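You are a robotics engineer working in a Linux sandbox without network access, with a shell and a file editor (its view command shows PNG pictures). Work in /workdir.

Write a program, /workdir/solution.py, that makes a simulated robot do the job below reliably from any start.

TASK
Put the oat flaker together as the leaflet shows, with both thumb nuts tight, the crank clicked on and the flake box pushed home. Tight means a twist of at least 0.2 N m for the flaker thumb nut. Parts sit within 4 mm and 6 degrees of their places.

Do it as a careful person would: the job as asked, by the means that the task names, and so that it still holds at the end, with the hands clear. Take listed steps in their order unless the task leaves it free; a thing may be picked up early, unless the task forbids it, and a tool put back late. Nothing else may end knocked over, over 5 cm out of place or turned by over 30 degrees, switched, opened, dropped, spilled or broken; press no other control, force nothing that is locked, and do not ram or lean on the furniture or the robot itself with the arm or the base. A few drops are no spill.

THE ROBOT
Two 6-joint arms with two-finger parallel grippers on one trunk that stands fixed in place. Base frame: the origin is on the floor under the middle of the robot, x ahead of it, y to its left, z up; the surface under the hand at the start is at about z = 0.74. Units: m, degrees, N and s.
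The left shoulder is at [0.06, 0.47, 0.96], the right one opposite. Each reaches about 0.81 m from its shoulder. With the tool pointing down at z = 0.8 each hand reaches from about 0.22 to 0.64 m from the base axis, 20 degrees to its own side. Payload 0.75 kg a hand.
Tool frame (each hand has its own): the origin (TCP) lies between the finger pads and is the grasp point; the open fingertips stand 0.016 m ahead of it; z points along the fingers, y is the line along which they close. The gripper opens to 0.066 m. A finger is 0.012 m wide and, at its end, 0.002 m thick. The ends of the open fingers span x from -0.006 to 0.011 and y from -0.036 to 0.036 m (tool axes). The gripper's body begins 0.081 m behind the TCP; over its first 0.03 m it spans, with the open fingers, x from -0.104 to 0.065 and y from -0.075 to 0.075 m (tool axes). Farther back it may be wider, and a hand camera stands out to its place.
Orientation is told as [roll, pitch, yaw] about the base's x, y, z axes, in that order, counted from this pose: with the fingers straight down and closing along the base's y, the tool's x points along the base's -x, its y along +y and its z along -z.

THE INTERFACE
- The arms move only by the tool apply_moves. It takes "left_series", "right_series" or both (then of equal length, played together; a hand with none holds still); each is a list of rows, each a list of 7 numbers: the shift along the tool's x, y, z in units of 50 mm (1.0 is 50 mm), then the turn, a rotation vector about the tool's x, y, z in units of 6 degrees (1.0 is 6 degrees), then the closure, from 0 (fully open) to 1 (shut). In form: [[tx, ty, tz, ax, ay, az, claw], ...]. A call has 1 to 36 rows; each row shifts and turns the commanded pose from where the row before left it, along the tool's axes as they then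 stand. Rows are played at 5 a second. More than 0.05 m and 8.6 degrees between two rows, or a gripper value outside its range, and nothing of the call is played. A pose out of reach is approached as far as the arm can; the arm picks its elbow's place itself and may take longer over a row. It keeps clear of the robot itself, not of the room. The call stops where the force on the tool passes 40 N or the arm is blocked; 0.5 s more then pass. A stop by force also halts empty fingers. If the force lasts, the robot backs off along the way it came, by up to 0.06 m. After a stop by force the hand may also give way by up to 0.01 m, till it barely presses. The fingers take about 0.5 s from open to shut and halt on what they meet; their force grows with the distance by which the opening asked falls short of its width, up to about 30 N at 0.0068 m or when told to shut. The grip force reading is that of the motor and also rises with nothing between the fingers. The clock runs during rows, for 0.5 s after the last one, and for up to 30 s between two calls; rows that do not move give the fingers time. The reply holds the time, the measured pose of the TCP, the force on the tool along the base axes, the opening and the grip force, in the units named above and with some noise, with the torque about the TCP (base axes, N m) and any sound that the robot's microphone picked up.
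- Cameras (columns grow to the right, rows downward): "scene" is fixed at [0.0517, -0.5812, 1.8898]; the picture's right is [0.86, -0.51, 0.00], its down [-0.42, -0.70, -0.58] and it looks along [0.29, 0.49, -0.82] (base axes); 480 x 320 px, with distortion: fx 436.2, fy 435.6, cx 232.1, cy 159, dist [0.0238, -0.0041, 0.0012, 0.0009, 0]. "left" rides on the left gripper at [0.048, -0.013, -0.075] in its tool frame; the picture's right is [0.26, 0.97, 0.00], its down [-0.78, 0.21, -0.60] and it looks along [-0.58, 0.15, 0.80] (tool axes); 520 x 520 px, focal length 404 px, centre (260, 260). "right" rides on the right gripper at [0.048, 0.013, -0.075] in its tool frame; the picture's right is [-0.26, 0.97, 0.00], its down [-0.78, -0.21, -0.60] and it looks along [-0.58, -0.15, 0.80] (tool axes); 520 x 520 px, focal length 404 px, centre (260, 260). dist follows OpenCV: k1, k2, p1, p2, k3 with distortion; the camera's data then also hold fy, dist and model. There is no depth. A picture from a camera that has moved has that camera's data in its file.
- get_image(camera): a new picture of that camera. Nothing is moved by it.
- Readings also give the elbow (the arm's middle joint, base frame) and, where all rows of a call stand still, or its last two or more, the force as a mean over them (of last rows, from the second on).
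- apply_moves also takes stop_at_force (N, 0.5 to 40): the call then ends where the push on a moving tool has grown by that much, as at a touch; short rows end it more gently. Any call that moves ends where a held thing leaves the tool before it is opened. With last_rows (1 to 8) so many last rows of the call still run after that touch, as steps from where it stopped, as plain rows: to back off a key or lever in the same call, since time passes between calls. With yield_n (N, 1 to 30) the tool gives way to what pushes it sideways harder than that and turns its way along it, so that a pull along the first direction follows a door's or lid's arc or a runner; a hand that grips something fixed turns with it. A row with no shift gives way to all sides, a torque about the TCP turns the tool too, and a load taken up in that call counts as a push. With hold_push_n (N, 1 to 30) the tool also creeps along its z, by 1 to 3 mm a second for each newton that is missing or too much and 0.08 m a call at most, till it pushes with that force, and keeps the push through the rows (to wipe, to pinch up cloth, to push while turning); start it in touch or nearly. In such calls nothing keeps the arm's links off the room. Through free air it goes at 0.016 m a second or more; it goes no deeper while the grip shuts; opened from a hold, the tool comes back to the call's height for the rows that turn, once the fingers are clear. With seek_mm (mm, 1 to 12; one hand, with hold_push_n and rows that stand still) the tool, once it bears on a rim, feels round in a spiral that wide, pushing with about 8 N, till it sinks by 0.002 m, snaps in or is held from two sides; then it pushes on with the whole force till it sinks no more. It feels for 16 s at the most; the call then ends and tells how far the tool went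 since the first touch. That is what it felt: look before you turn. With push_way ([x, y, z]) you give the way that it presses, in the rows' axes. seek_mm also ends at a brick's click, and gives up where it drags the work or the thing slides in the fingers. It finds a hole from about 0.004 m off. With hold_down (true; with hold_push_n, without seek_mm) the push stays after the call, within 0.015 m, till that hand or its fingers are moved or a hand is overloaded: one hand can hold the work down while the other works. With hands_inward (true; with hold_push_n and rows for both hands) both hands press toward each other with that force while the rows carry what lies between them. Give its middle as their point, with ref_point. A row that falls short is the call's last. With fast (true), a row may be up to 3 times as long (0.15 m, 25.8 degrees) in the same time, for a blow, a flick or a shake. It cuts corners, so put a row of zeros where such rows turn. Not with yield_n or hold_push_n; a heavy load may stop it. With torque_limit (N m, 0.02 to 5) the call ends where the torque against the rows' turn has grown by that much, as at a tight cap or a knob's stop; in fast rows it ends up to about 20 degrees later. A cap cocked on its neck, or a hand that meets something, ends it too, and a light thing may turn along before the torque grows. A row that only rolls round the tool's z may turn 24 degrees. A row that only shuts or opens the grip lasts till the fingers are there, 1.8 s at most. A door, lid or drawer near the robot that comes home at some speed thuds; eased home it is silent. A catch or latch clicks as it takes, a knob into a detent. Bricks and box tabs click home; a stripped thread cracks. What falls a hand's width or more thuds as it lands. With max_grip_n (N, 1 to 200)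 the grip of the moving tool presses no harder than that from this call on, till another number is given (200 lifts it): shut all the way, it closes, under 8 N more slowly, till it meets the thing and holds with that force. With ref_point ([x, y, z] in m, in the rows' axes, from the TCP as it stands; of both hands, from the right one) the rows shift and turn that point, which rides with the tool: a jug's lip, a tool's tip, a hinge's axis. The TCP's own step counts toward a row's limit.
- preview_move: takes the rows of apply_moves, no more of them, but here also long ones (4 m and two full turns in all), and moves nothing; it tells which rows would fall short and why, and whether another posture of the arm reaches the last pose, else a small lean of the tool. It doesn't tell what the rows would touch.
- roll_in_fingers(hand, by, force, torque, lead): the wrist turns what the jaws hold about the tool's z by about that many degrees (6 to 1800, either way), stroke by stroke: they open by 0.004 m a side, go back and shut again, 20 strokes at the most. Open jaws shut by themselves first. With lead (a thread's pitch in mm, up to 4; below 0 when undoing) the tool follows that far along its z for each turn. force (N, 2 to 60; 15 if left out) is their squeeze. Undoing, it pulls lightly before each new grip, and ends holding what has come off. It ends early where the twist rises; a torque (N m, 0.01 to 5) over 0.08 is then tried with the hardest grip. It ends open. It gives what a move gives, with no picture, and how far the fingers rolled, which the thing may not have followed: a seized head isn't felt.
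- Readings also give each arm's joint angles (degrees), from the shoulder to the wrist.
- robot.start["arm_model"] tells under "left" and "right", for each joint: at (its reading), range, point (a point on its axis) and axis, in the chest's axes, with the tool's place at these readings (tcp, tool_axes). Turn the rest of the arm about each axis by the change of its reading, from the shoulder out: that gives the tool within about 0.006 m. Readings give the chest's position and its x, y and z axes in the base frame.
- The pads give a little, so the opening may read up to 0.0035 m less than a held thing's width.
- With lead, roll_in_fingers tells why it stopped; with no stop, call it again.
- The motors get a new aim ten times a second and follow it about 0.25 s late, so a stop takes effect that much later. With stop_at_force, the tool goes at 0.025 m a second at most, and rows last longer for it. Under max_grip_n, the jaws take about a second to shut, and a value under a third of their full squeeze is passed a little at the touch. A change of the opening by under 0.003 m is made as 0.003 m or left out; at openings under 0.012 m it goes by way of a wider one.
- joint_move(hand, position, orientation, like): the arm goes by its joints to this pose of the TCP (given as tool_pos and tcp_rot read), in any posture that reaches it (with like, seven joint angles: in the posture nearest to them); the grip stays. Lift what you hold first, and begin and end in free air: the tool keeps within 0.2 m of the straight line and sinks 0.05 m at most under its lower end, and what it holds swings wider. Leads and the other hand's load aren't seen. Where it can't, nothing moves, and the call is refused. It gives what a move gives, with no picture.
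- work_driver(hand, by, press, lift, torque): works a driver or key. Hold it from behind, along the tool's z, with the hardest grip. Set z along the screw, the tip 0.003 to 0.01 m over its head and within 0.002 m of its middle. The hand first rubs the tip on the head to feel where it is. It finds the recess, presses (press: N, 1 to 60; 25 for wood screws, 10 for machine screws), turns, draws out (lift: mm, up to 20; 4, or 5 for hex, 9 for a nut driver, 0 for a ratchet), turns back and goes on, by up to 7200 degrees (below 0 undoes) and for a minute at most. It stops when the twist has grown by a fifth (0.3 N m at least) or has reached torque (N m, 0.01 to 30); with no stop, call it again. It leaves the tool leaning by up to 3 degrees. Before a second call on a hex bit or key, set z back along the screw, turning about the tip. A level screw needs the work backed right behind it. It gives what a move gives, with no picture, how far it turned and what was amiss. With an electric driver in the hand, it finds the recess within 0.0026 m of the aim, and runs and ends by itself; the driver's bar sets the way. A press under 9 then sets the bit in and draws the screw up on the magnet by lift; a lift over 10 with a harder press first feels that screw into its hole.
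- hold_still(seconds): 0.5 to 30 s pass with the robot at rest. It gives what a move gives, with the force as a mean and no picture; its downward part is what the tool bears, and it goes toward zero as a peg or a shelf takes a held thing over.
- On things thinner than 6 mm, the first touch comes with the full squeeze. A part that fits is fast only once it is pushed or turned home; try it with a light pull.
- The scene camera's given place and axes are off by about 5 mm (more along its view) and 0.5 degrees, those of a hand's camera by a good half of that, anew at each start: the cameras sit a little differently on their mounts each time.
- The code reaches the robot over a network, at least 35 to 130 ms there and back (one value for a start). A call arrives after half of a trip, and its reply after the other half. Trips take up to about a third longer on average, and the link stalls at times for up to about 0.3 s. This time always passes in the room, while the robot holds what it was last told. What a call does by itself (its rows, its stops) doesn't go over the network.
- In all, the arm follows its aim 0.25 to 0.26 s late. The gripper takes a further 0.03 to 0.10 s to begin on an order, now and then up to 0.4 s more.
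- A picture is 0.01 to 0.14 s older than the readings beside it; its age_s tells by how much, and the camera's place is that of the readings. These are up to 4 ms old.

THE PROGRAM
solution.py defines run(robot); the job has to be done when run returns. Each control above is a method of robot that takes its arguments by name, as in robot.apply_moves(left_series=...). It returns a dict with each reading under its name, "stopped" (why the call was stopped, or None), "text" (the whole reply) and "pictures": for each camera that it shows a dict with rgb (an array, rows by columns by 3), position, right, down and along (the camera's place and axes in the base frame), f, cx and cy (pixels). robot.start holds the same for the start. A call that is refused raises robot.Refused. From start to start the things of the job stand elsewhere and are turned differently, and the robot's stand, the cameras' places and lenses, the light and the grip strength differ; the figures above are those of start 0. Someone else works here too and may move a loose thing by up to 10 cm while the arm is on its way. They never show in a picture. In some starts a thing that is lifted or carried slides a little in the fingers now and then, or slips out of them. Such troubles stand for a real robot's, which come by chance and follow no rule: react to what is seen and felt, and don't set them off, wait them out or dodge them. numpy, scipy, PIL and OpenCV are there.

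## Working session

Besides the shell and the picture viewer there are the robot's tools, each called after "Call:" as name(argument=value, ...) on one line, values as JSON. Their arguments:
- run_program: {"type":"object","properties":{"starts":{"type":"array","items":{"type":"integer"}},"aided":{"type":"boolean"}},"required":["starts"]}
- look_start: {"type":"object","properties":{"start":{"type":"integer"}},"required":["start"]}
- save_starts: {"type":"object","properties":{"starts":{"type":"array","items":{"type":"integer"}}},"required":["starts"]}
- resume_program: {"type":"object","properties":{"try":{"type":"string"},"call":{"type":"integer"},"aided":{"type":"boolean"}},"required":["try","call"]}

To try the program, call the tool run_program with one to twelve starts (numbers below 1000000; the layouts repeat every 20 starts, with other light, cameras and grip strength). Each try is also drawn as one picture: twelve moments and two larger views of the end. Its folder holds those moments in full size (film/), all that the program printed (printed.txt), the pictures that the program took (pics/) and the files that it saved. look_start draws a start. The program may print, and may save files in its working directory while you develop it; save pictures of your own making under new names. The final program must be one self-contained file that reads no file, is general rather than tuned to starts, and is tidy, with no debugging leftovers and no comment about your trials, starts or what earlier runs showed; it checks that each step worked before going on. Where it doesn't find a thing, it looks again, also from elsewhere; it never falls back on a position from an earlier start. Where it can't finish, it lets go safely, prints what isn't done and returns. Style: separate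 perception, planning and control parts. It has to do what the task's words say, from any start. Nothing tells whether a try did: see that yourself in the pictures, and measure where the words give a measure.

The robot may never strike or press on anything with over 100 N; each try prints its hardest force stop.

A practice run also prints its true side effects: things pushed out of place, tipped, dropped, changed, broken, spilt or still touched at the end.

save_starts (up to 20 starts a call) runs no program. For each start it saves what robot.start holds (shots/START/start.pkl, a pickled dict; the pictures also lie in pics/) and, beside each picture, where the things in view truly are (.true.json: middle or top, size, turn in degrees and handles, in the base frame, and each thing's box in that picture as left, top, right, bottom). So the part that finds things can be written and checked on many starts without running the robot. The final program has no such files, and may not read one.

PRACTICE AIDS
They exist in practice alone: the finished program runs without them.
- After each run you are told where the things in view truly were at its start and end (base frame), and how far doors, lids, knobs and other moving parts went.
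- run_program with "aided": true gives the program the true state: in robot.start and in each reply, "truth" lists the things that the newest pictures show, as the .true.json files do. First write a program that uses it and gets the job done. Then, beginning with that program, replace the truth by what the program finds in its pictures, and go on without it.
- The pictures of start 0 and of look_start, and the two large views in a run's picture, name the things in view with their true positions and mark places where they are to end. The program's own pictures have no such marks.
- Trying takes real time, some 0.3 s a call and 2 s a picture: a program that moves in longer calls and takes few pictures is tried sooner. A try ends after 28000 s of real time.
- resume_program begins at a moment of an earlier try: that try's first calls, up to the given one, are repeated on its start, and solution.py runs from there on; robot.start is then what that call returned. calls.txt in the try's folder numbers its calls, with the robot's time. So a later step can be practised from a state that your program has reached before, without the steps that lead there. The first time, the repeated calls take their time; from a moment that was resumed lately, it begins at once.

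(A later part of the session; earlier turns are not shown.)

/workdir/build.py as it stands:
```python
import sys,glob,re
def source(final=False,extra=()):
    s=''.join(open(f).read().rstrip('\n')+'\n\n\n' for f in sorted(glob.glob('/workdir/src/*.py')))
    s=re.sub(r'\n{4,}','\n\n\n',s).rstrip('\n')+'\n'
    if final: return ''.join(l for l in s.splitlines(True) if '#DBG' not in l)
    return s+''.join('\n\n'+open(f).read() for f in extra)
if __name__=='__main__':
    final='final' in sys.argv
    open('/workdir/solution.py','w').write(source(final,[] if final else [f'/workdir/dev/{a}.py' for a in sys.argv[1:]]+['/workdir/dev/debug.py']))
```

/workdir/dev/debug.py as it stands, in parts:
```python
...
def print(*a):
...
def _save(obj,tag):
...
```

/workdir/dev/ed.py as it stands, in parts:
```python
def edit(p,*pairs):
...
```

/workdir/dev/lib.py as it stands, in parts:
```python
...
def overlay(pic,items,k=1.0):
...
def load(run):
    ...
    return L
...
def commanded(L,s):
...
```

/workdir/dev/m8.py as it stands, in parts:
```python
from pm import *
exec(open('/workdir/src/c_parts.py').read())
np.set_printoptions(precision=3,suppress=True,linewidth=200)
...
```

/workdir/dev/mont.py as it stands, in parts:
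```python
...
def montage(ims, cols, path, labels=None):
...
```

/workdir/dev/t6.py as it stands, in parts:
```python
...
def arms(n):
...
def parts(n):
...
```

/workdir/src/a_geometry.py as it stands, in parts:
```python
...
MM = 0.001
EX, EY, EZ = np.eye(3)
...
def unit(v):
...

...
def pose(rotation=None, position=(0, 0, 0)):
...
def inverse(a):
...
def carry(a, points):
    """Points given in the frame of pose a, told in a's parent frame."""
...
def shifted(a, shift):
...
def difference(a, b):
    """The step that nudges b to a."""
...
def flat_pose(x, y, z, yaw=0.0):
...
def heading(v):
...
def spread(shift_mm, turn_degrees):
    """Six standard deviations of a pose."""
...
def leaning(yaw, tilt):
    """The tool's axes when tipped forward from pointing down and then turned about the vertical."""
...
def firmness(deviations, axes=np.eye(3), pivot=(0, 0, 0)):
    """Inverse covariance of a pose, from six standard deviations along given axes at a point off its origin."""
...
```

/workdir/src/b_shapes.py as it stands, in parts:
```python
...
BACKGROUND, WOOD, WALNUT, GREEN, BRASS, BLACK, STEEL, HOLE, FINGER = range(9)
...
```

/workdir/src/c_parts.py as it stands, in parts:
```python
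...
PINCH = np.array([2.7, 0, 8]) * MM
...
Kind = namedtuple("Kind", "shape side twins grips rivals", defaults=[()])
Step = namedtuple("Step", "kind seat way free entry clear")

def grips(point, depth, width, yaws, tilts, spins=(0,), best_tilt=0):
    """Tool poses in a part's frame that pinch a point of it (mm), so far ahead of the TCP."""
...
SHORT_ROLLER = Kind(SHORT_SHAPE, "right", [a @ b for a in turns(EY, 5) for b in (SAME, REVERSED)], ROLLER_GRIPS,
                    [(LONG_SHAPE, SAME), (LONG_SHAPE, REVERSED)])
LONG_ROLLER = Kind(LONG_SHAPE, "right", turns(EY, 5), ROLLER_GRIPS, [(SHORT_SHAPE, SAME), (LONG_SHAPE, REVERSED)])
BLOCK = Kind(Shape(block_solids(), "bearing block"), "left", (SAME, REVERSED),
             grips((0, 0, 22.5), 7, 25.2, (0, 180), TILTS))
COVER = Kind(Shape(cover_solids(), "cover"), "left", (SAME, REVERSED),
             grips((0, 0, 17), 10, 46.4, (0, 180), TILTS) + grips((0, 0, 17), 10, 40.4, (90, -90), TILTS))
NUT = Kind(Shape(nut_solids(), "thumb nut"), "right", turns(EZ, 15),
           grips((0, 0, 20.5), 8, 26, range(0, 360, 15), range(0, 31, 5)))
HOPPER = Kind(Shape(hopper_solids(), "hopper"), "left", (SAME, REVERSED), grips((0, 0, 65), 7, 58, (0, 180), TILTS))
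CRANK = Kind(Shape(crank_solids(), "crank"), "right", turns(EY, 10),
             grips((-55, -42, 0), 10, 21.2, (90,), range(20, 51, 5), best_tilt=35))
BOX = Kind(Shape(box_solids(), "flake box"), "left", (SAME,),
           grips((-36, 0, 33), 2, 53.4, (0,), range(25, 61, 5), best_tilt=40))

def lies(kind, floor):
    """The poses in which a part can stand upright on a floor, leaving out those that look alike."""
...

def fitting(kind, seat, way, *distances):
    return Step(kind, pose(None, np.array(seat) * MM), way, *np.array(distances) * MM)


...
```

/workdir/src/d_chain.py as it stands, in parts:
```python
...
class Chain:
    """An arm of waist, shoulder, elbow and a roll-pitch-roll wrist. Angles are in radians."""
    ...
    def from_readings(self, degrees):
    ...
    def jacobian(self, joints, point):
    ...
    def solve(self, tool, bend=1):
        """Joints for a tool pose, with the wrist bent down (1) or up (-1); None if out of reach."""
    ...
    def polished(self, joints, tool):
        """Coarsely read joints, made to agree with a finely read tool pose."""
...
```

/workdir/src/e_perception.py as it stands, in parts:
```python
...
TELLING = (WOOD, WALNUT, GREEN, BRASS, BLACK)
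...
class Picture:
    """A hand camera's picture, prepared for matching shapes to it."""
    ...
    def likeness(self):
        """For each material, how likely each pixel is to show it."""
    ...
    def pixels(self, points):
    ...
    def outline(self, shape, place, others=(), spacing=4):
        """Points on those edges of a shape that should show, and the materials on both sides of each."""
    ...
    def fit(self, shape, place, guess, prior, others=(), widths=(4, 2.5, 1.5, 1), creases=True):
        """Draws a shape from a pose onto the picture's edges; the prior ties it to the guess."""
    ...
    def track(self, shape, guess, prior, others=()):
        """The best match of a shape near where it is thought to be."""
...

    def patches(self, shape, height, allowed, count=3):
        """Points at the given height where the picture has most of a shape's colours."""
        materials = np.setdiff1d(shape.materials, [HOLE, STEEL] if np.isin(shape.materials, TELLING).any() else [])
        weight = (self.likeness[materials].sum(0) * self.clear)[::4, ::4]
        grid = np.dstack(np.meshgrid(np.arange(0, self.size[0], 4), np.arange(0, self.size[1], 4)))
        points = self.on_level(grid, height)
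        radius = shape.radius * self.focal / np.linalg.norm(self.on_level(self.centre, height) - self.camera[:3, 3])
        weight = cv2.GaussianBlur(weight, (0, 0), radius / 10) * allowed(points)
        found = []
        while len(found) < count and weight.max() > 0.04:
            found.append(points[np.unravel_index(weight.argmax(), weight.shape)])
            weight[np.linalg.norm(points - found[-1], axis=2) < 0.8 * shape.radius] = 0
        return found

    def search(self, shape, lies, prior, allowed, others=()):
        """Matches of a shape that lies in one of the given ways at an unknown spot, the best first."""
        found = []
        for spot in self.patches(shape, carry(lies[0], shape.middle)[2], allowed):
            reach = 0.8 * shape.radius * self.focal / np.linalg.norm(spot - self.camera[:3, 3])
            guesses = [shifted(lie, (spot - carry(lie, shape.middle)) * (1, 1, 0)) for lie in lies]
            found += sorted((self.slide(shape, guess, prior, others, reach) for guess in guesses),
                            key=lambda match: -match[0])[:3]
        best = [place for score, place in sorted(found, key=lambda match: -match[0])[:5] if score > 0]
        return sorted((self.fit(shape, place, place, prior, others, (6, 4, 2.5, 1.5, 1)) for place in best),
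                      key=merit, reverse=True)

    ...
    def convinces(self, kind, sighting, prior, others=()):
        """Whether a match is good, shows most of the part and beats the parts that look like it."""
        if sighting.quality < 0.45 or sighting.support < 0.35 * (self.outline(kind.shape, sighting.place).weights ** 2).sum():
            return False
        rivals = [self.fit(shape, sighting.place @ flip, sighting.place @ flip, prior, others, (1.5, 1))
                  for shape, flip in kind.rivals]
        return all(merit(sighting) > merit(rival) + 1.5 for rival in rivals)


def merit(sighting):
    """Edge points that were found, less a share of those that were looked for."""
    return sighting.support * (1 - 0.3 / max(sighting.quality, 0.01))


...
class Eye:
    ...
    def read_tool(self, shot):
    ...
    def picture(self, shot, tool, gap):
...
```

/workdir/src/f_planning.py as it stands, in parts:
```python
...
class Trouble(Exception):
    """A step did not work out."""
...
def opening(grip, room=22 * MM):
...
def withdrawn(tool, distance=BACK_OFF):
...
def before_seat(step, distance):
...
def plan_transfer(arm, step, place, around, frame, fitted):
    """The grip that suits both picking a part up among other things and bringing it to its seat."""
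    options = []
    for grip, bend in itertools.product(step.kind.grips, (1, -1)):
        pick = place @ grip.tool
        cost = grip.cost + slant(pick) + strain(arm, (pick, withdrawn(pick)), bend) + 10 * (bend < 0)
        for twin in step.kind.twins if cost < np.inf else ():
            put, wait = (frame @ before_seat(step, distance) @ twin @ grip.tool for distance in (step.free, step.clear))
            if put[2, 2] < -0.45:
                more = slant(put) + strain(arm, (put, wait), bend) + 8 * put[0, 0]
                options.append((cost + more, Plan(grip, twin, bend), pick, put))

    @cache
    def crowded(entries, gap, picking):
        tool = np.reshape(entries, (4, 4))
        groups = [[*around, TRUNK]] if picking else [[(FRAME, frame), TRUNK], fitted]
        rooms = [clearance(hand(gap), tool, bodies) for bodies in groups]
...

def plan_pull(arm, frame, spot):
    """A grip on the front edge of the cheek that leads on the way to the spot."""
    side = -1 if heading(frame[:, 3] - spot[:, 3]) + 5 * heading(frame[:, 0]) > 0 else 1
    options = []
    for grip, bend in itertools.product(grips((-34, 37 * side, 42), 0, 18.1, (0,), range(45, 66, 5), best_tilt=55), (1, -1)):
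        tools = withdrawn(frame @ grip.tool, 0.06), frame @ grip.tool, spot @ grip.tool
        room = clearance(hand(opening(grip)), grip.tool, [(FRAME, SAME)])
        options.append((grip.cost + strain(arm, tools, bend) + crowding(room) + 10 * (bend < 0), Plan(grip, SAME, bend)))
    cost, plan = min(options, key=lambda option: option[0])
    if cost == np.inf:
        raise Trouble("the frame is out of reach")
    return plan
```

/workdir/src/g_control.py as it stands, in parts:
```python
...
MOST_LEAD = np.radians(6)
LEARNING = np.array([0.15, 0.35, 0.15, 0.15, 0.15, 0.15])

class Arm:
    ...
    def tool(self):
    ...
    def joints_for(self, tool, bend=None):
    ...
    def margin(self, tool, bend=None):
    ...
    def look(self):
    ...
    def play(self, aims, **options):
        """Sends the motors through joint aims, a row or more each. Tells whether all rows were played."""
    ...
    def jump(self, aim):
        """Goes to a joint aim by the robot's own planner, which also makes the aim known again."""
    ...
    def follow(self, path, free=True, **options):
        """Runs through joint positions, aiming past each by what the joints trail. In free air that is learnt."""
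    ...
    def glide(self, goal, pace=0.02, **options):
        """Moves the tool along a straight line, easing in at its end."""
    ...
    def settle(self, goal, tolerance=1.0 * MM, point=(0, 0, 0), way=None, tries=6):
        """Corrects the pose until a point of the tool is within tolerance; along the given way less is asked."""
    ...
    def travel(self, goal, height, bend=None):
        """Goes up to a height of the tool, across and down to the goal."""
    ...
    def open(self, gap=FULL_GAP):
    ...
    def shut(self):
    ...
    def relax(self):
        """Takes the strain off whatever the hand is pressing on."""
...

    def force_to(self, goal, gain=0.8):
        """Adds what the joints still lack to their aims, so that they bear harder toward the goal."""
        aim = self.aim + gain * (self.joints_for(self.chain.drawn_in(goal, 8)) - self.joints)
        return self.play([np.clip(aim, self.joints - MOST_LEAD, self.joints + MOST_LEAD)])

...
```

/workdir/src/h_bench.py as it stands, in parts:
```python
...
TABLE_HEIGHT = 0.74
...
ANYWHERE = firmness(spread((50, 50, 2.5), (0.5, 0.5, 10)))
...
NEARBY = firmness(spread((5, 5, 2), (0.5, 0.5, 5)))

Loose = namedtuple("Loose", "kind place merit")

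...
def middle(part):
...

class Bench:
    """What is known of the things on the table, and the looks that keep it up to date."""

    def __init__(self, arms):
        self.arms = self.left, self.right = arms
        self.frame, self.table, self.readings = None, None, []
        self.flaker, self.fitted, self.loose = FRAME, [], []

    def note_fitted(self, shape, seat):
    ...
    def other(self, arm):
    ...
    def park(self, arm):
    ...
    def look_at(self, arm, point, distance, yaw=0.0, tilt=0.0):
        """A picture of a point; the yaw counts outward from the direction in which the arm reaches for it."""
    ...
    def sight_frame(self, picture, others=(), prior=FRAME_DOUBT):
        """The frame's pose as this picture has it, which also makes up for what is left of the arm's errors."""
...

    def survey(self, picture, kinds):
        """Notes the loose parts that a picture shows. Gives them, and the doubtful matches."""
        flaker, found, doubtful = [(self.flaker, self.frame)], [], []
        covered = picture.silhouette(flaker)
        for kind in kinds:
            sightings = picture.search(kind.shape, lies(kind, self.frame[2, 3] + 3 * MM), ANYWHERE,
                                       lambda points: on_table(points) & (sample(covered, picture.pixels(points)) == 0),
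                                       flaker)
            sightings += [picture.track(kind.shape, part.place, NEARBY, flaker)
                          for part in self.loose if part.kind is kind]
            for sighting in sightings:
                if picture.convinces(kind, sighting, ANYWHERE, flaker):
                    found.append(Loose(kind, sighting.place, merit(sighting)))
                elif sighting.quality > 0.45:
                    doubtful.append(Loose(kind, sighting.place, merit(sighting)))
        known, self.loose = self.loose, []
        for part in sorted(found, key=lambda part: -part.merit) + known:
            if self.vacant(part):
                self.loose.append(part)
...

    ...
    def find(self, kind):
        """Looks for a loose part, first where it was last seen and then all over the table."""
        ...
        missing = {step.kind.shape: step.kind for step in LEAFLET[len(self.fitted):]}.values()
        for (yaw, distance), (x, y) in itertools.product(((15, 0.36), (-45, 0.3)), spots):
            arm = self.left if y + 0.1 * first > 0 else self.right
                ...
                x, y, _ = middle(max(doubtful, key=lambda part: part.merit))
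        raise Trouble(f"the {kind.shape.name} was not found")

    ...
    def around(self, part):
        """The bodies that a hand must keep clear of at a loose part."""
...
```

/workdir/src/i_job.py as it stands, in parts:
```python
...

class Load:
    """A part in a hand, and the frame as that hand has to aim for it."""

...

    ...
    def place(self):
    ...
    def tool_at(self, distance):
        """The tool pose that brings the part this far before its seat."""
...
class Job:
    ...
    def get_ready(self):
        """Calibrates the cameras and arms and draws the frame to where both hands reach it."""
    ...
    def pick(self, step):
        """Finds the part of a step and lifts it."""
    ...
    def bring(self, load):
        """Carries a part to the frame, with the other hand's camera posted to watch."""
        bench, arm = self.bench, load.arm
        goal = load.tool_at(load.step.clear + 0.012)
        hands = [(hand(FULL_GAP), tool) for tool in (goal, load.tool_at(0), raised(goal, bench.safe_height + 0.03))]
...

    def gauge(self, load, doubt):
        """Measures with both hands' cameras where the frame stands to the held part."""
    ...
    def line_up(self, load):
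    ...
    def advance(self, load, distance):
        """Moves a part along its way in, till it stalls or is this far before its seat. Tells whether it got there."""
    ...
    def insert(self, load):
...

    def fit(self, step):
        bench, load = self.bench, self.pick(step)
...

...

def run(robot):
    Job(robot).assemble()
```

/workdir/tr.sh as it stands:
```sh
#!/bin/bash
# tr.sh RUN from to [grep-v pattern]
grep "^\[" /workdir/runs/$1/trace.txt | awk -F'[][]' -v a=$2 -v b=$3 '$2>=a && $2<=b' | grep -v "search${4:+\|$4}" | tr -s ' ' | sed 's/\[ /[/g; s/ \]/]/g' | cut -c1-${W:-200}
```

```bash
cd /workdir/dev; cat > z2.py <<'E'
from lib import *
L=pickle.load(open('/workdir/runs/004_start15/log.pkl','rb'))
P,things,cams=pickle.load(open('/workdir/tmp/m2.pkl','rb'))
T={k[0]:v for k,v in things.items()}
def crop(i,shape,place,size=400):
    pic=Picture(L[i]['pic'],cams[i],np.zeros(3)); px=pic.pixels(carry(place,shape.corners)); c=(px.min(0)+px.max(0))/2; r=(px.max(0)-px.min(0)).max()/2+12; k=size/2/r
    A=np.array([[-k,0,size/2+k*c[0]],[0,-k,size/2+k*c[1]]]); im=cv2.warpAffine((255*(pic.rgb[:,:,::-1]/255.)**.7).astype('uint8'),A,(size,size),flags=cv2.INTER_CUBIC)
    for u in pic.outline(shape,place,(),12/k).pixels: cv2.circle(im,tuple(np.round((A@np.r_[u,1])*16).astype(int)),10,(0,0,255),-1,cv2.LINE_AA,4)
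    return im
if __name__=='__main__':
  print(T['hopper'][:3,3],P['hopper'])
  montage([crop(i,HOPPER.shape,T['hopper']) for i in (22,23,24,25,26,17)],3,'/workdir/tmp/a.jpg')
E
python z2.py
```

```text
[0.54 0.35 0.74] {'nx': np.float64(14.867707926559353), 'ny': np.float64(17.379114875796418), 'z0': np.float64(20.639118407500842), 'x': np.float64(43.970634618463265), 'y': np.float64(28.995789085966074), 'z1': np.float64(58.30217999098254), 'h': np.float64(71.98879657842001), 'w': np.float64(2.118226926079254)}
```

View /workdir/tmp/a.jpg

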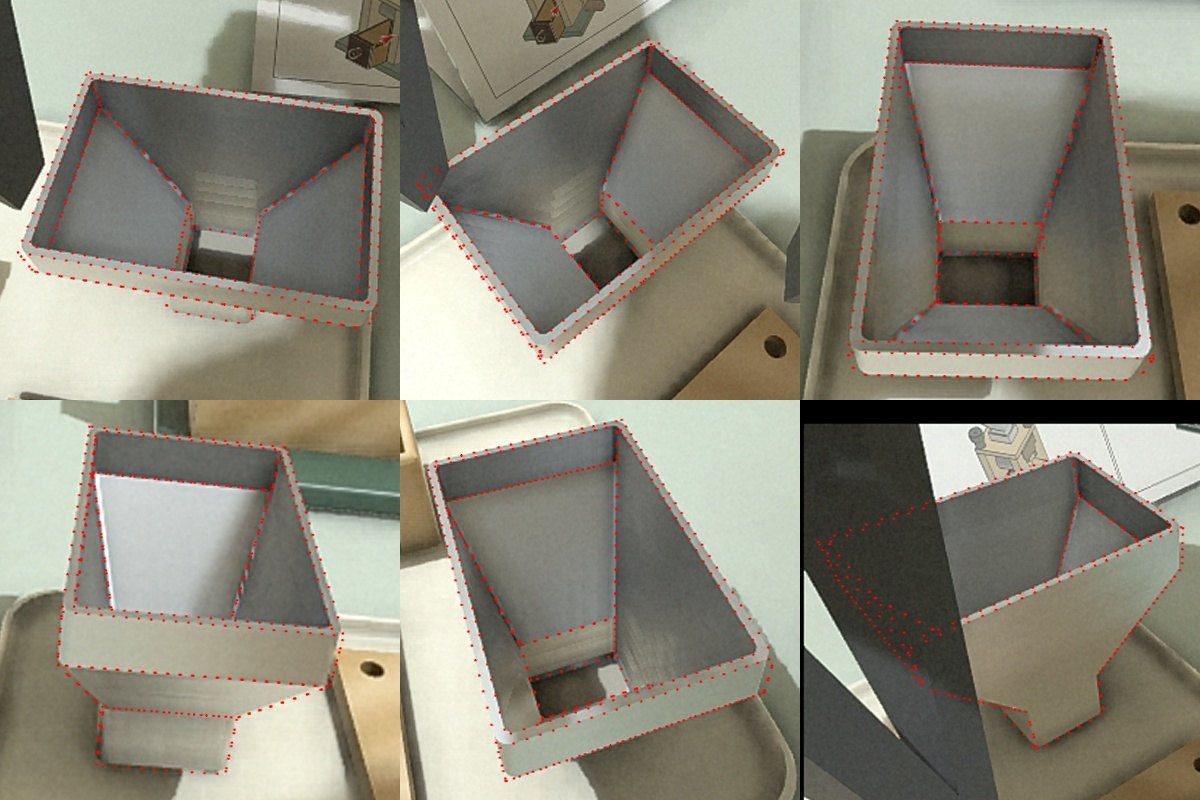

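```bash
cd /workdir/dev; cat > t7.py <<'E'
from t6 import *
import collections
stat=collections.defaultdict(list)
for run in sys.argv[1:]:
  L=load(run); P=parts(int(run.split('start')[1])%20); gone=[int(l[1:l.index(']')]) for l in open(f'/workdir/runs/{run}/trace.txt') if 'CHECKPOINT holding' in l]
  for n,p in enumerate(L['pics']):
    if not any(f['kind']=='search' and f['name']!='frame' for f in p['fits']): continue
    pic=picture(p); done=sum(g<p['call'] for g in gone); cache_={}
    for part in P[done:]:
        k=part.kind
        if k is BLOCK and done>2: continue
        px=pic.pixels(carry(part.place,k.shape.skin)); ok=((px>5)&(px<514)).all(1); vis=ok.mean() and ok.mean()*pic.clear[px[ok,1].astype(int),px[ok,0].astype(int)].mean()
        if vis<.85: continue
        if k.shape not in cache_: cache_[k.shape]=pic.search(k.shape,lies(k,.743),ANYWHERE,on_table)
        r=[s for s in cache_[k.shape] if np.linalg.norm(carry(s.place,k.shape.middle)-middle(part))<.012]
        stat[k.shape.name].append(f'{run[9:]}/{n}:'+('--' if not r else f"{r[0].quality*100:.0f}"+('' if pic.convinces(k,r[0],ANYWHERE) else 'X')))
for k,v in stat.items(): print(k,' '.join(x if x[-1] in 'X-' else x[-2:] for x in v))
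E
time python t7.py 021_start15 021_start9 021_start3 021_start10 018_start2 018_start15
```

```text
thumb nut 76 68 15/28:-- 76 78 15/105:-- 15/105:-- 71 70 73 65 82 65 71 63 68 73 3/26:-- 3/26:-- 3/27:-- 3/27:-- 70 64 74 66 66 74 10/25:-- 10/25:-- 64 10/27:-- 10/27:-- 71 72 10/93:-- 10/93:-- 74 76 70 71 78 66 70 80 76 75
short roller 15/25:-- 15/28:-- 15/29:65X 15/30:56X 15/31:-- 61 67 3/24:-- 3/27:-- 51 10/24:-- 10/27:-- 60 71 15/25:-- 15/28:-- 15/29:60X 15/30:55X 15/31:-- 60
long roller 60 15/28:-- 63 15/31:-- 15/33:-- 69 15/53:-- 73 63 65 73 56 54 10/27:-- 58 58 72 68 60 73 64 15/31:-- 72 15/42:--
crank 53 70 54 67 65 75 79 68 53 60 66 72 63 63 66 60 70 81 52 73 53 68
cover 65 73 80 78 78 67 68 76 66 72 69 77 74 75 75 78 65 78 77
bearing block 72 67 55 65 57 73 79 65 49 51 78 62
hopper 15/36:-- 78 76 15/66:-- 15/79:-- 15/92:-- 9/51:-- 67 64 61 3/67:-- 60 10/67:-- 65 2/40:-- 2/48:-- 2/56:-- 15/58:-- 15/66:--
flake box 70 65 70 69 67 72 67 66 68
real	0m32.039s
user	0m31.499s
sys	0m0.598s
```

```bash
cd /workdir/dev; cat > z3.py <<'E'
from lib import *
L=load('021_start15'); ims=[]
for n in (25,30,36):
    pic=picture(L['pics'][n]); k=SHORT_ROLLER if n<36 else HOPPER
    r=pic.search(k.shape,lies(k,.743),ANYWHERE,on_table)
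    s=r[0]; print(n,s.quality,s.support,merit(s),[(round(merit(f),1),round(f.quality,2)) for f in [pic.fit(sh,s.place@fl,s.place@fl,ANYWHERE,(),(1.5,1)) for sh,fl in k.rivals]])
    ims.append(cv2.resize(overlay(pic,[]),(400,400))); ims.append(cv2.resize(cv2.cvtColor((pic.likeness[STEEL]*255).astype('uint8')[::-1,::-1],8),(400,400)))
montage(ims[::2]+ims[1::2],3,'/workdir/tmp/a.jpg')
E
python z3.py
```

```text
25 0.5546155889048126 43.38203136413444 19.91603136413444 [(np.float64(13.2), np.float64(0.44)), (np.float64(32.2), np.float64(0.62))]
30 0.5747503824047238 47.45713907515803 22.68613907515804 [(np.float64(15.9), np.float64(0.45)), (np.float64(36.2), np.float64(0.66))]
36 0.28990117439689816 42.082054475453745 -1.4659455245462643 []
```

View /workdir/tmp/a.jpg

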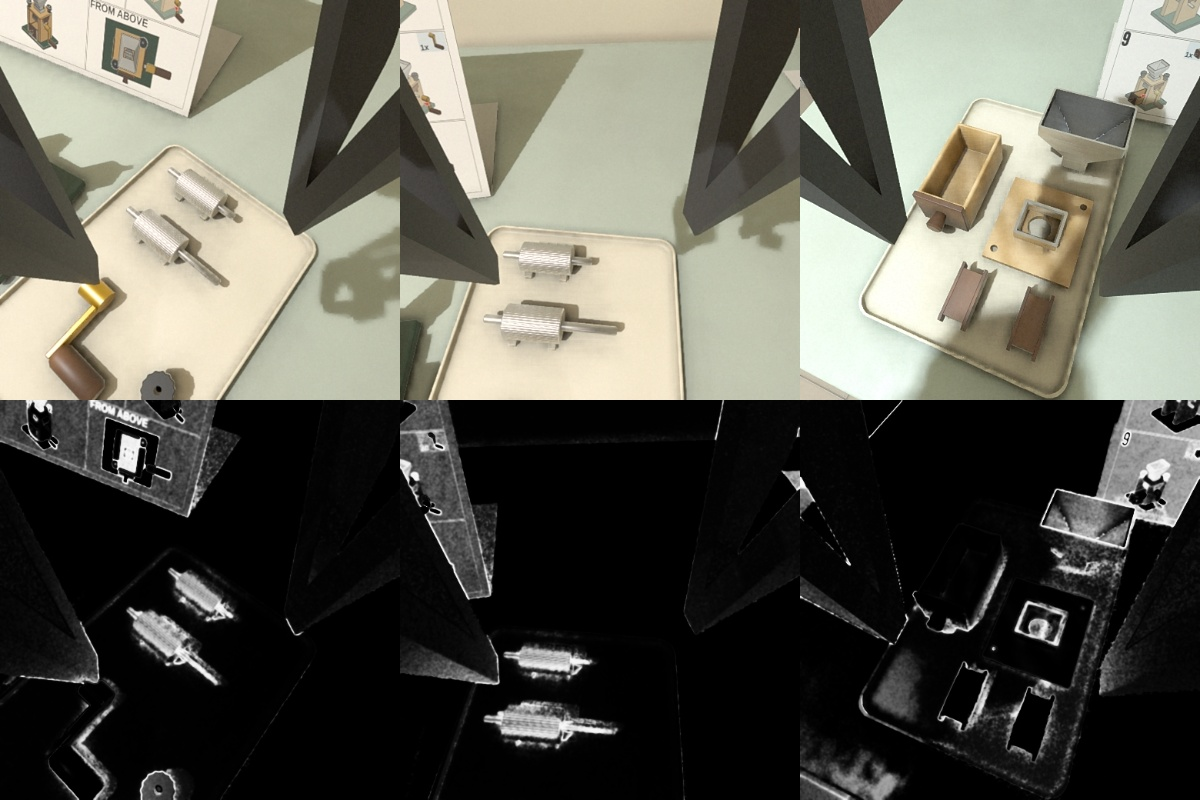

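```bash
cd /workdir && python - <<'E'
from dev.ed import edit
edit('e_perception.py',('    def patches(self','        grid = np.dstack'),'''    def patches(self, shape, height, allowed, count=5):
        """Points at the given height where a shape's colours stand out from what lies around."""
        materials = np.intersect1d(shape.materials, TELLING)
        weight = (self.likeness[materials if len(materials) else [STEEL, BLACK]].sum(0) * self.clear)[::4, ::4]
''','''        weight = cv2.GaussianBlur(weight, (0, 0), radius / 10) * allowed(points)
''','''        near, far = (cv2.GaussianBlur(weight, (0, 0), radius / part) for part in (10, 4))
        weight = (near - far) * allowed(points)
''','weight.max() > 0.04','weight.max() > 0.03',
'''key=lambda match: -match[0])[:3]''','''key=lambda match: -match[0])[:2]''','''match[0])[:5] if score''','''match[0])[:6] if score''',
'merit(sighting) > merit(rival) + 1.5','merit(sighting, 0.4) > merit(rival, 0.4) + 1.5','def merit(sighting):','def merit(sighting, share=0.3):','(1 - 0.3 / max','(1 - share / max')
E
cd dev; python t7.py 021_start15 021_start9 021_start3 021_start10 018_start2 018_start15; cd ..; for s in 15 9 3 10; do grep -B5 "CHECKPOINT fit" runs/021_start$s/trace.txt | grep -v "CHECK\|frame\|flaker\|--\|calib" | awk '{$1="";$2="";$3=""; print}' | sed 's/at \[[^]]*\] [-0-9.]*//; s/bearing//; s/ roller//' | tr -s ' ' | paste - - ; done
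```

```text
thumb nut 76 68 71 76 78 75 67 71 70 73 65 82 65 71 63 68 73 69 76 69 72 70 64 74 66 66 74 70 58 64 69 64 71 72 64 63 74 76 70 71 78 66 70 80 76 75
short roller 55 15/28:-- 15/29:63X 15/30:56X 55 61 69 3/24:-- 3/27:52X 51 52 53 59 71 55 15/28:-- 15/29:61X 15/30:55X 56 59
long roller 60 70 63 61 70 69 59 73 9/37:63X 65 73 56 54 63 10/28:58X 59 72 68 60 73 62 62 72 59
crank 53 70 54 67 65 75 79 68 53 60 66 72 65 64 66 60 70 80 52 73 53 68
cover 65 73 79 78 78 67 68 77 66 72 69 77 74 75 76 78 65 78 76
bearing block 72 67 54 65 56 72 79 65 49 51 78 62
hopper 71 78 76 70 66 67 64 68 65 60 66 61 10/67:-- 64 65 66 68 70 66
flake box 70 65 70 69 67 72 67 65 68
 short q0.75 s23 [-0.3 1.3 -1.5 0. -0. -0.5]	 short q0.65 s62 [-1.2 0.6 0.4 -0.9 -0.4 -0.7]
 long q0.59 s18 [-0.5 0. -0.9 0.2 0. -0.2]	 long q0.37 s23 [-1.2 -1.3 0.3 -0.8 -0.2 -0.3]
 block q0.58 s112 [-1. -0.2 0.3 -0.2 0.9 -0.1]	 block q0.39 s26 [-0.2 -0.9 -0.7 -0.8 -0.3 -0. ]
 block q0.62 s121 [-1. -0.7 1.5 -1.3 1.3 0.1]	 block q0.41 s24 [-0.3 0.1 -0.9 0.1 -0. 0.1]
 cover q0.64 s291 [-0.9 0.6 -0.1 -0.1 0.4 -0.2]	 cover q0.62 s109 [-0.5 0.9 -0.4 -0.2 0.2 -0.5]
 short q0.69 s25 [-0.8 0. -0.8 -0.3 0.1 0.4]	 short q0.57 s76 [-0.7 0.6 0.9 0.2 0.4 0.1]
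 long q0.63 s10 [-0. 0.6 -0.9 -0.4 -0.1 -0.1]	 long q0.41 s27 [-1.3 0.4 0.5 -1. -0.1 -0.4]
 block q0.63 s88 [-0.3 -0. -0.2 -0.1 -0.2 -0.7]	 block q0.53 s30 [-0.2 -0.5 -0.8 -0.1 -0.4 -0.7]
 block q0.63 s122 [-1.4 -1.4 1.5 -1.3 0.9 0.1]	 block q0.48 s27 [-0. -0.4 -0.7 -0.2 -1.1 -0.2]
 cover q0.57 s272 [-0.9 0.2 0.8 0.2 0.1 0.3]	 cover q0.54 s137 [-0.7 -0.8 0.2 -0.3 0. -0. ]
 short q0.68 s15 [-1. -0.4 -0.7 -1.3 0.1 0.5]	 short q0.54 s71 [-1. -0.2 1.6 2.1 -0.4 0.5]
 long q0.75 s18 [ 0.3 1. -1.2 0.3 0. -0.1]	 long q0.44 s30 [-1.7 0.5 1. -0.4 -0.3 -0.2]
 block q0.63 s95 [ 0.5 0.4 -0.3 0.6 -0. 0. ]	 block q0.52 s28 [ 0.1 -0.6 -0.5 0.1 -0.4 -0.1]
 block q0.57 s113 [ 0.7 -0.8 1.2 -0.3 -0.9 0. ]	 block q0.15 s7 [-0.2 -0.1 -0.8 -0.7 -1.3 -2.2]
 cover q0.66 s271 [0. 0.2 0.8 0. 0.5 0.4]	 cover q0.59 s107 [ 0.7 0.6 -0.2 0.3 -0.3 -0.1]
 short q0.68 s20 [-0.3 0.1 -1. -0.2 -0. -0.7]	 short q0.57 s56 [-1.1 -1.1 0.6 -1. -0.3 -1. ]
 long q0.51 s15 [ 0. 0.7 -1. 0.2 0. -0.3]	 long q0.39 s25 [-1.3 -0.2 0.9 -1.1 0.5 -0.7]
 block q0.55 s85 [-0.8 0.4 -0.5 -0.2 0.1 0.1]	 block q0.43 s30 [-0.3 -0.4 -0.7 -1. -0.6 -0.3]
 block q0.56 s104 [-0.6 -1.4 1.8 -1. 1.5 0.1]	 block q0.37 s23 [-0.7 -0.8 -0.6 -0.1 -1.1 -2.9]
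 cover q0.64 s281 [-1.2 -0.9 2.4 0.5 0.6 0.1]	 cover q0.55 s94 [ 0.4 0. -0.4 0.2 -0.2 -0.4]
```

```bash
cd /workdir/dev; cat > z3.py <<'E'
from t6 import *
ims=[]
for run,n,i in (('021_start15',29,0),('021_start15',30,0),('021_start3',27,0),('021_start9',37,1),('021_start10',28,1),('021_start3',24,0),('021_start15',28,0)):
    L=load(run); part=parts(int(run[9:]))[i]; pic=picture(L['pics'][n]); k=part.kind
    r=[s for s in pic.search(k.shape,lies(k,.743),ANYWHERE,on_table) if np.linalg.norm(carry(s.place,k.shape.middle)-middle(part))<.012]
    s=r[0] if r else pic.track(k.shape,part.place,NEARBY); fs=[s]+[pic.fit(sh,s.place@fl,s.place@fl,ANYWHERE,(),(1.5,1)) for sh,fl in k.rivals]
    print(run,n,[(round(float(f.support),1),round(float(f.support/f.quality))) for f in fs])
    c=pic.pixels(middle(part)); kk=2.; A=np.array([[-kk,0,150+kk*c[0]],[0,-kk,150+kk*c[1]]]); im=cv2.warpAffine(pic.rgb[:,:,::-1],A,(300,300),flags=cv2.INTER_CUBIC)
    for u in pic.outline(k.shape,s.place,(),6).pixels: cv2.circle(im,tuple(np.round((A@np.r_[u,1])*16).astype(int)),10,(0,0,255),-1,cv2.LINE_AA,4)
    ims.append(im)
montage(ims,4,'/workdir/tmp/a.jpg')
E
python z3.py
```

```text
021_start15 29 [(50.2, 80), (46.3, 96), (52.7, 80)]
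021_start15 30 [(44.1, 78), (42.7, 76), (47.0, 94)]
021_start3 27 [(26.5, 51), (27.8, 53), (28.1, 66)]
021_start9 37 [(57.3, 91), (48.9, 72), (44.3, 89)]
021_start10 28 [(62.2, 108), (53.5, 88), (53.4, 108)]
021_start3 24 [(41.4, 69), (39.4, 87), (41.9, 88)]
021_start15 28 [(37.6, 63), (33.9, 77), (37.4, 76)]
```

View /workdir/tmp/a.jpg

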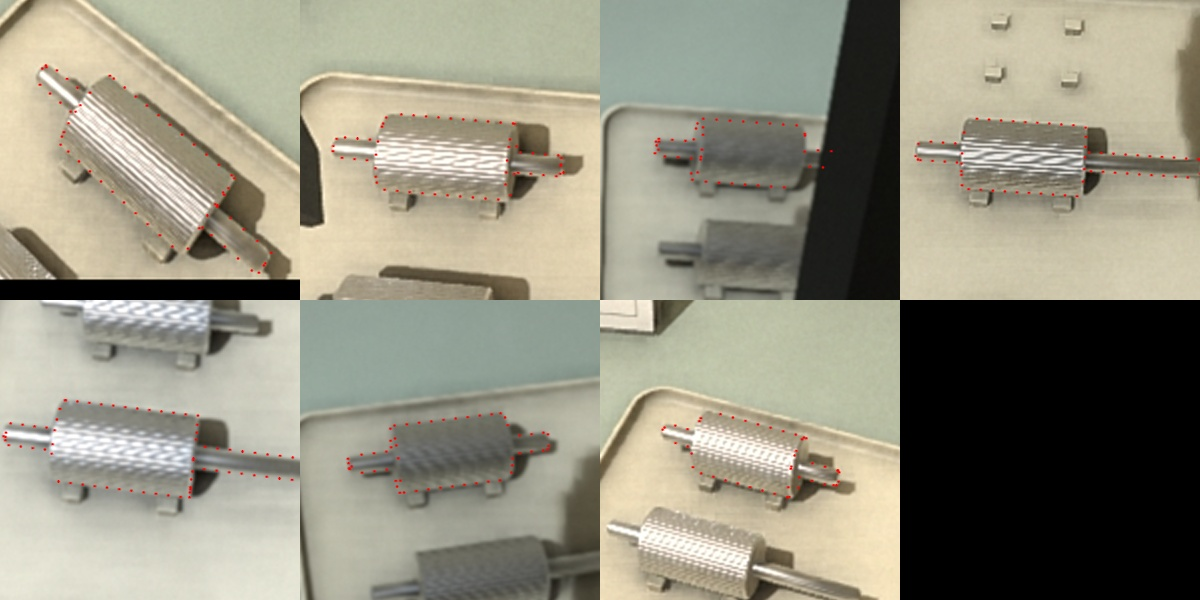

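```bash
cd /workdir && python - <<'E'
from dev.ed import edit
edit('e_perception.py','merit(sighting, 0.4) > merit(rival, 0.4) + 1.5','merit(sighting) > merit(rival) + 1.5','def merit(sighting, share=0.3):','def merit(sighting):','(1 - share / max','(1 - 0.3 / max')
E
cd dev; cat > t8.py <<'E'
from lib import *
for run in sys.argv[1:]:
  L=pickle.load(open(f'/workdir/runs/{run}/log.pkl','rb'))
  for side in ('left','right'):
    ch=Chain(L['start']['arm_model'][side],L['start']['chest position']); D=[];Tq=[]
    for i,C,r in commanded(L,side):
        if 'hold_push_n' in L['calls'][i-1][1] or r['stopped']: continue
        q=ch.polished(ch.from_readings(r[side+'_joint angles']),read_tool(r,side)); aim=ch.solve(C,np.sign(q[4]))
        if aim is None or np.abs(q-aim).max()>.2: continue
        D.append(q-aim); Tq.append(ch.jacobian(q,ch.tool(q)[:3,3]).T@np.r_[r[side+'_ft_force'],r[side+'_moment']])
    D=np.array(D);Tq=np.array(Tq)
    print(run,side,len(D),'K',np.array([np.polyfit(D[:,j],Tq[:,j],1)[0] for j in range(6)]),'Kinv',np.array([1/np.polyfit(Tq[:,j],D[:,j],1)[0] for j in range(6)]))
E
python t8.py 021_start15 021_start9 021_start3 021_start10 012_start9
```

```text
021_start15 left 122 K [ 71.9   64.26  96.79  48.65 -20.76   4.85] Kinv [  81.29  343.25  262.98   78.2  -617.04   15.35]
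021_start15 right 98 K [10.8  25.63 83.61 19.17 -1.5  -0.06] Kinv [  3204.65    382.37    164.94     43.31 -13915.79   -418.83]
021_start9 left 125 K [54.73 68.19 57.69 11.42 32.49  7.65] Kinv [ 60.73 126.68 271.88  72.59 546.    10.37]
021_start9 right 85 K [56.5  50.95 55.56 15.87 -0.24  2.82] Kinv [    98.44    193.09    230.52     60.65 -49863.66     14.89]
021_start3 left 127 K [50.03 60.81 69.93 11.26 13.59  5.8 ] Kinv [  64.01  141.82  187.35   93.02 1700.22   11.55]
021_start3 right 88 K [20.17 45.53 63.48  9.5  17.33  0.8 ] Kinv [497.35 224.49 235.83  57.02 673.47  24.42]
021_start10 left 137 K [60.99 86.45 52.12 19.45  3.89  7.93] Kinv [  65.44  154.79  272.55   69.96 3169.85   10.42]
021_start10 right 90 K [ 9.61 46.   45.55 12.5  11.04 -0.35] Kinv [ 898.35  237.84  368.47   36.82 1074.02  -54.97]
012_start9 left 41 K [60.44 -7.62 96.41 66.77 87.67  8.89] Kinv [   62.03 -1270.96   179.57    96.85   226.06    10.08]
012_start9 right 9 K [  13.75  -26.08   76.57   10.6  -122.61    0.71] Kinv [ 121.44  -37.39  218.44  132.45 -382.6    20.35]
```

```bash
cd /workdir && python - <<'E'
from dev.ed import edit
edit('c_parts.py','"kind seat way free entry clear")','"kind seat way free entry wait")',
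 ('def fitting(kind',None),'''def fitting(kind, seat, way, free, entry, wait):
    return Step(kind, pose(None, np.array(seat) * MM), unit(way), free * MM, entry * MM, np.array(wait) * MM)


# Seat in the frame, way in, how far before the seat a part may be let go and enters its fit, and where it waits.
LEAFLET = [
    fitting(SHORT_ROLLER, (15.6, 0, 91.5), -EZ, 4, 11, (0, 0, 57)),
    fitting(LONG_ROLLER, (-15.6, 0, 91.5), -EZ, 6, 11, (0, 0, 57)),
    fitting(BLOCK, (0, -37, 96), -EZ, 0, 24, (0, 0, 50)),
    fitting(BLOCK, (0, 37, 96), -EZ, 0, 24, (0, 0, 50)),
    fitting(COVER, (0, 0, 124.5), -EZ, 0, 30.5, (0, 0, 57)),
    fitting(NUT, (-39, 37, 132.5), -EZ, 7, 22.5, (0, 0, 50)),
    fitting(NUT, (39, -37, 132.5), -EZ, 7, 22.5, (0, 0, 50)),
    fitting(HOPPER, (0, 0, 132.5), -EZ, 0, 14, (0, 0, 45)),
    fitting(CRANK, (-15.6, -54, 91.5), EY, 0, 22, (0, -45, 10)),
    fitting(BOX, (-4.4, 0, 12), (1, 0, -0.06), 42, 95, (-120, 0, 55)),
]
''','grips((-36, 0, 33), 2','grips((-30, 0, 33), 2')
edit('f_planning.py','''            put, wait = (frame @ before_seat(step, distance) @ twin @ grip.tool for distance in (step.free, step.clear))
''','''            put = frame @ before_seat(step, step.free) @ twin @ grip.tool
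            wait = frame @ shifted(step.seat, step.wait) @ twin @ grip.tool
''','''def plan_pull(''','''NUT_OPENING = 37 * MM


def stroke_pose(arm, nut, tilt, swing):
    """The tool on a nut's head, leaning away from the shoulder and then swung about the stud."""
    rotation = leaning(heading(nut - arm.chain.shoulder) + swing, tilt)
    return pose(rotation, nut + 21.5 * MM * EZ - rotation @ (PINCH + 1.5 * MM * EZ))


def plan_strokes(arms, nut):
    """The arm, its tilt and its swing to either side that turn a nut farthest in one stroke."""
    options = [(swing - 0.3 * tilt, arm, tilt, swing)
               for arm, tilt, swing in itertools.product(arms, range(0, 41, 5), range(30, 91, 5))
               if min(arm.margin(stroke_pose(arm, nut, tilt, angle), 1) for angle in (-swing, 0, swing)) > 4]
    if not options:
        raise Trouble("a thumb nut is out of reach")
    return max(options, key=lambda option: option[0] - max(0, option[2] - 30))[1:]


def plan_pull(''')
edit('g_control.py','''    def force_to(self''','''    def bear(self, force):
        """Leans the tool with about this force on what it touches."""
        torques = force @ self.chain.jacobian(self.joints, self.tool[:3, 3])[:3]
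        self.play([self.joints + torques / STIFFNESS - np.where(torques > 0, self.lags[0], self.lags[1])] * 2)

    def force_to(self''','LEARNING = ','STIFFNESS = np.array([60, 200, 200, 40, 40, 10])\nLEARNING = ')
edit('h_bench.py','"kind place merit")','"kind place merit eye sure", defaults=[np.zeros(3), False])',
'''                if picture.convinces(kind, sighting, ANYWHERE, flaker):
                    found.append(Loose(kind, sighting.place, merit(sighting)))
                elif sighting.quality > 0.45:
                    doubtful.append(Loose(kind, sighting.place, merit(sighting)))
''','''                part = Loose(kind, sighting.place, merit(sighting), picture.camera[:3, 3], False)
                if picture.convinces(kind, sighting, ANYWHERE, flaker):
                    found.append(part._replace(sure=any(confirms(part, earlier) for earlier in self.loose)))
                elif sighting.quality > 0.45:
                    doubtful.append(part)
''','''class Bench:''','''def confirms(part, earlier):
    """Whether a part shows at the same spot from elsewhere, as a drawing of it on the leaflet would not."""
    return (part.kind is earlier.kind and np.linalg.norm(middle(part) - middle(earlier)) < 7 * MM
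            and (earlier.sure or np.linalg.norm(part.eye - earlier.eye) > 0.04))


class Bench:''',
('        for (yaw, distance), (x, y) in itertools.product(','        raise Trouble(f"the {kind.shape.name} was not found")'),'''        for yaw, (x, y) in itertools.product((15, -45), spots):
            arm = self.left if y + 0.1 * first > 0 else self.right
            kinds = [each for each in missing if each is kind or each.side == arm.side]
            self.park(self.other(arm))
            for more_yaw, distance in ((0, 0.34), (-30, 0.27), (20, 0.3)):
                picture = self.look_at(arm, np.array([x, y, TABLE_HEIGHT + 0.02]), distance, yaw + more_yaw, -10)
                found, doubtful = ([part for part in parts if part.kind is kind] for parts in self.survey(picture, kinds))
                for part in found:
                    if part.sure:
                        return part
                if not found + doubtful:
                    break
                x, y, _ = middle((found + doubtful)[0])
''','''    def survey(self''','''    def sight_part(self, picture, step, distance, doubt):
        """The poses of the frame and of a part that was let go about this far before its seat."""
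        shape, guess = step.kind.shape, before_seat(step, distance)
        frame = self.sight_frame(picture, [(shape, self.frame @ guess)])
        sighting = picture.track(shape, frame @ guess, firmness(doubt), [(self.flaker, frame)])
        if sighting.quality < 0.33:
            raise Trouble(f"the {shape.name} is not in its place")
        return frame, sighting.place

    def survey(self''')
edit('i_job.py','goal = load.tool_at(load.step.clear + 0.012)','goal = shifted(load.tool_at(0), load.frame[:3, :3] @ load.step.wait)',
('    def fit(self, step):','def run(robot)'),'''    def release(self, load):
        load.arm.open(opening(load.plan.grip, 8 * MM))
        load.arm.glide(withdrawn(load.arm.tool, 0.06), 0.01)
        load.arm.open()

    def screw_down(self, step):
        """Runs a nut down its stud, stroke by stroke, and tightens it."""
        bench, height, bears = self.bench, step.free, False
        nut = carry(bench.frame, step.seat[:3, 3] + height * EZ)
        arm, tilt, swing = plan_strokes(self.arms, nut)
        print('strokes', arm.side, tilt, swing)  #DBG
        bench.park(bench.other(arm))
        arm.open(NUT_OPENING)
        arm.travel(withdrawn(stroke_pose(arm, nut, tilt, swing), 0.03), bench.safe_height, 1)
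        for stroke in range(MOST_NUT_TURNS * 180 // swing):
            if bears or stroke < 2 or stroke % 4 == 0:
                frame, place = bench.sight_part(arm.look(), step, height, spread((1, 1, 2), 0.5))
                nut, height = place[:3, 3], (inverse(frame) @ place - step.seat)[2, 3]
                print('  nut', stroke, round(height * 1000, 1), arm.force)  #DBG
            poses = [stroke_pose(arm, nut, tilt, angle) for angle in np.linspace(swing, -swing, 2 + swing // 4)]
            if not stroke:
                arm.glide(poses[0], 0.006)
            arm.settle(poses[0], 1.5 * MM, PINCH, tries=2)
            arm.shut()
            if bears and height < 1.5 * MM and self.tighten(arm, nut):
                arm.open(NUT_OPENING)
                arm.relax()
                arm.glide(withdrawn(arm.tool, 0.05), 0.01)
                arm.open()
                return
            bears = not arm.follow([arm.joints_for(tool) for tool in poses[1:]], free=False, torque_limit=0.2)
            arm.open(NUT_OPENING)
            if bears:
                arm.jump(arm.aim)
            reached = min(range(len(poses)), key=lambda at: np.linalg.norm(difference(poses[at], arm.tool)[3:]))
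            arm.follow([arm.joints_for(tool) for tool in poses[reached::-1]])
        raise Trouble("a thumb nut does not get tight")

    def tighten(self, arm, nut):
        """Turns a seated nut on by small steps until the twist is well over what is asked. Tells whether it got so."""
        start, most = arm.tool, 0.0
        for angle in np.arange(2.5, 41, 2.5):
            swing = pose(None, nut) @ flat_pose(0, 0, 0, -angle) @ pose(None, -nut)
            arm.play([arm.joints_for(swing @ start) - arm.lags.mean(0)])
            most = max(most, (arm.moment + np.cross(arm.tool[:3, 3] - nut, arm.force))[2])
            print('  twist', angle, round(most, 2), arm.moment, arm.force)  #DBG
            if most > WANTED_TWIST:
                break
        return most > LEAST_TWIST

    def fit(self, step):
        bench, load = self.bench, self.pick(step)
        self.bring(load)
        if step.kind is CRANK: self.line_up(load); _save((self, load), 'crank at axle'); self.advance(load, -.005); self.gauge(load, spread(1, .5)); raise Trouble  #DBG
        self.insert(load)
        self.release(load)
        if step.kind is NUT:
            self.screw_down(step)
        else:
            bench.sight_part(load.arm.look(), step, 0, spread(3, 3))
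        bench.note_fitted(step.kind.shape, step.seat)

    def assemble(self):
        if not self.bench.readings:
            self.get_ready()
        for step in LEAFLET[len(self.bench.fitted):]:
            self.fit(step)


''','class Load:','''MOST_NUT_TURNS = 11
WANTED_TWIST, LEAST_TWIST = 0.42, 0.34  # As read, in N m; the joints' friction accounts for up to 0.1 of it.


class Load:''')
E
grep "CHECKPOINT" runs/021_start*/trace.txt | grep -A1 "fit thumb" | cut -c1-70; ./tr.sh 021_start9 137 147 "pic\|cam"
```

```text
runs/021_start10/trace.txt:[293] CHECKPOINT fit thumb nut
runs/021_start10/trace.txt:[309] CHECKPOINT holding
--
runs/021_start15/trace.txt:[303] CHECKPOINT fit thumb nut
runs/021_start15/trace.txt:[318] CHECKPOINT holding
--
runs/021_start3/trace.txt:[288] CHECKPOINT fit thumb nut
runs/021_start3/trace.txt:[302] CHECKPOINT holding
--
runs/021_start9/trace.txt:[280] CHECKPOINT fit thumb nut
runs/021_start9/trace.txt:[296] CHECKPOINT holding
[137] gauged [2.7 -3.2 53.8 -0.3 0.8 0.2] [0.1 -0.5 -1.5]
[139] held [-1.01 0.05 -0.82 -0.13 -0.45 -0.07] gap 0.0294
[140] gauged [7.1 -7.6 21.9 0.3 -0.4 1.3] [-1.3 -4.5 4.4]
[144] lined up [6.6 -4.1 21.6 -0.6 -0.3 0.3] [4.9 2.6 3.3]
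[145] advance [6.9 -3. 20.6 -0.9 -1.1 0.6] [0.6 -4.1 7.2]
[146] advance [6.9 -2.8 20.4 -1.1 -1. 0.9] [1.6 -1.2 10.5]
[147] >> apply_moves the right tool went since the first touch: [-0.008, 0.0025, -0.0197] / stopped in row 5 (right hand): it sank and bears again, or is held from two sides; the commanded pose is now
```

```bash
cd /workdir && sed -i 's/-EZ, 4, 11, (0, 0, 57)/-EZ, 4, 45, (0, 0, 68)/; s/-EZ, 6, 11, (0, 0, 57)/-EZ, 6, 45, (0, 0, 68)/' src/c_parts.py && python build.py && cd dev && python t6.py "[8,9]" 4 | tr -s ' ' && python - <<'E'
import sys; sys.argv=['x']
from t6 import *
A=arms(9)
for p in ((.391,.097),(.469,.023),(.391,.037),(.475,-.037),(.48,0)):
    a,t,s=plan_strokes(A,np.array([*p,.875])); print(p,a.side,t,s)
E
```

```text
plan crank cost 21 bend 1 pick z [ 0.1 0.56 -0.82] x-100 m12 put z [-0.14 0.57 -0.81] x-97 m31 room [30.0, 30.0]
plan flake box cost 33 bend -1 pick z [ 0.64 0. -0.77] x180 m14 put z [ 0.64 0. -0.77] x180 m32 room [12.9, 5.3]
plan crank cost 20 bend 1 pick z [ 0.16 0.55 -0.82] x-106 m22 put z [-0.09 0.58 -0.81] x-102 m31 room [30.0, 30.0]
plan flake box cost 23 bend 1 pick z [ 0.64 0. -0.77] x180 m9 put z [ 0.64 -0.06 -0.77] x175 m26 room [12.9, 5.3]
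plan crank cost 21 bend 1 pick z [ 0. 0.57 -0.82] x-90 m26 put z [-0.18 0.56 -0.81] x-93 m33 room [30.0, 30.0]
plan flake box cost 35 bend 1 pick z [ 0.64 -0.01 -0.77] x179 m7 put z [ 0.64 0.04 -0.77] x-176 m24 room [12.9, 5.3]
plan crank cost 22 bend 1 pick z [ 0.13 0.56 -0.82] x-103 m18 put z [-0.22 0.55 -0.81] x-89 m30 room [30.0, 30.0]
plan flake box cost 55 bend 1 pick z [ 0.64 0.08 -0.77] x-173 m3 put z [ 0.64 0.09 -0.77] x-172 m23 room [12.9, 5.3]
(0.391, 0.097) left 0 90
(0.469, 0.023) left 30 65
(0.391, 0.037) left 0 90
(0.475, -0.037) right 30 70
(0.48, 0) left 30 50
```

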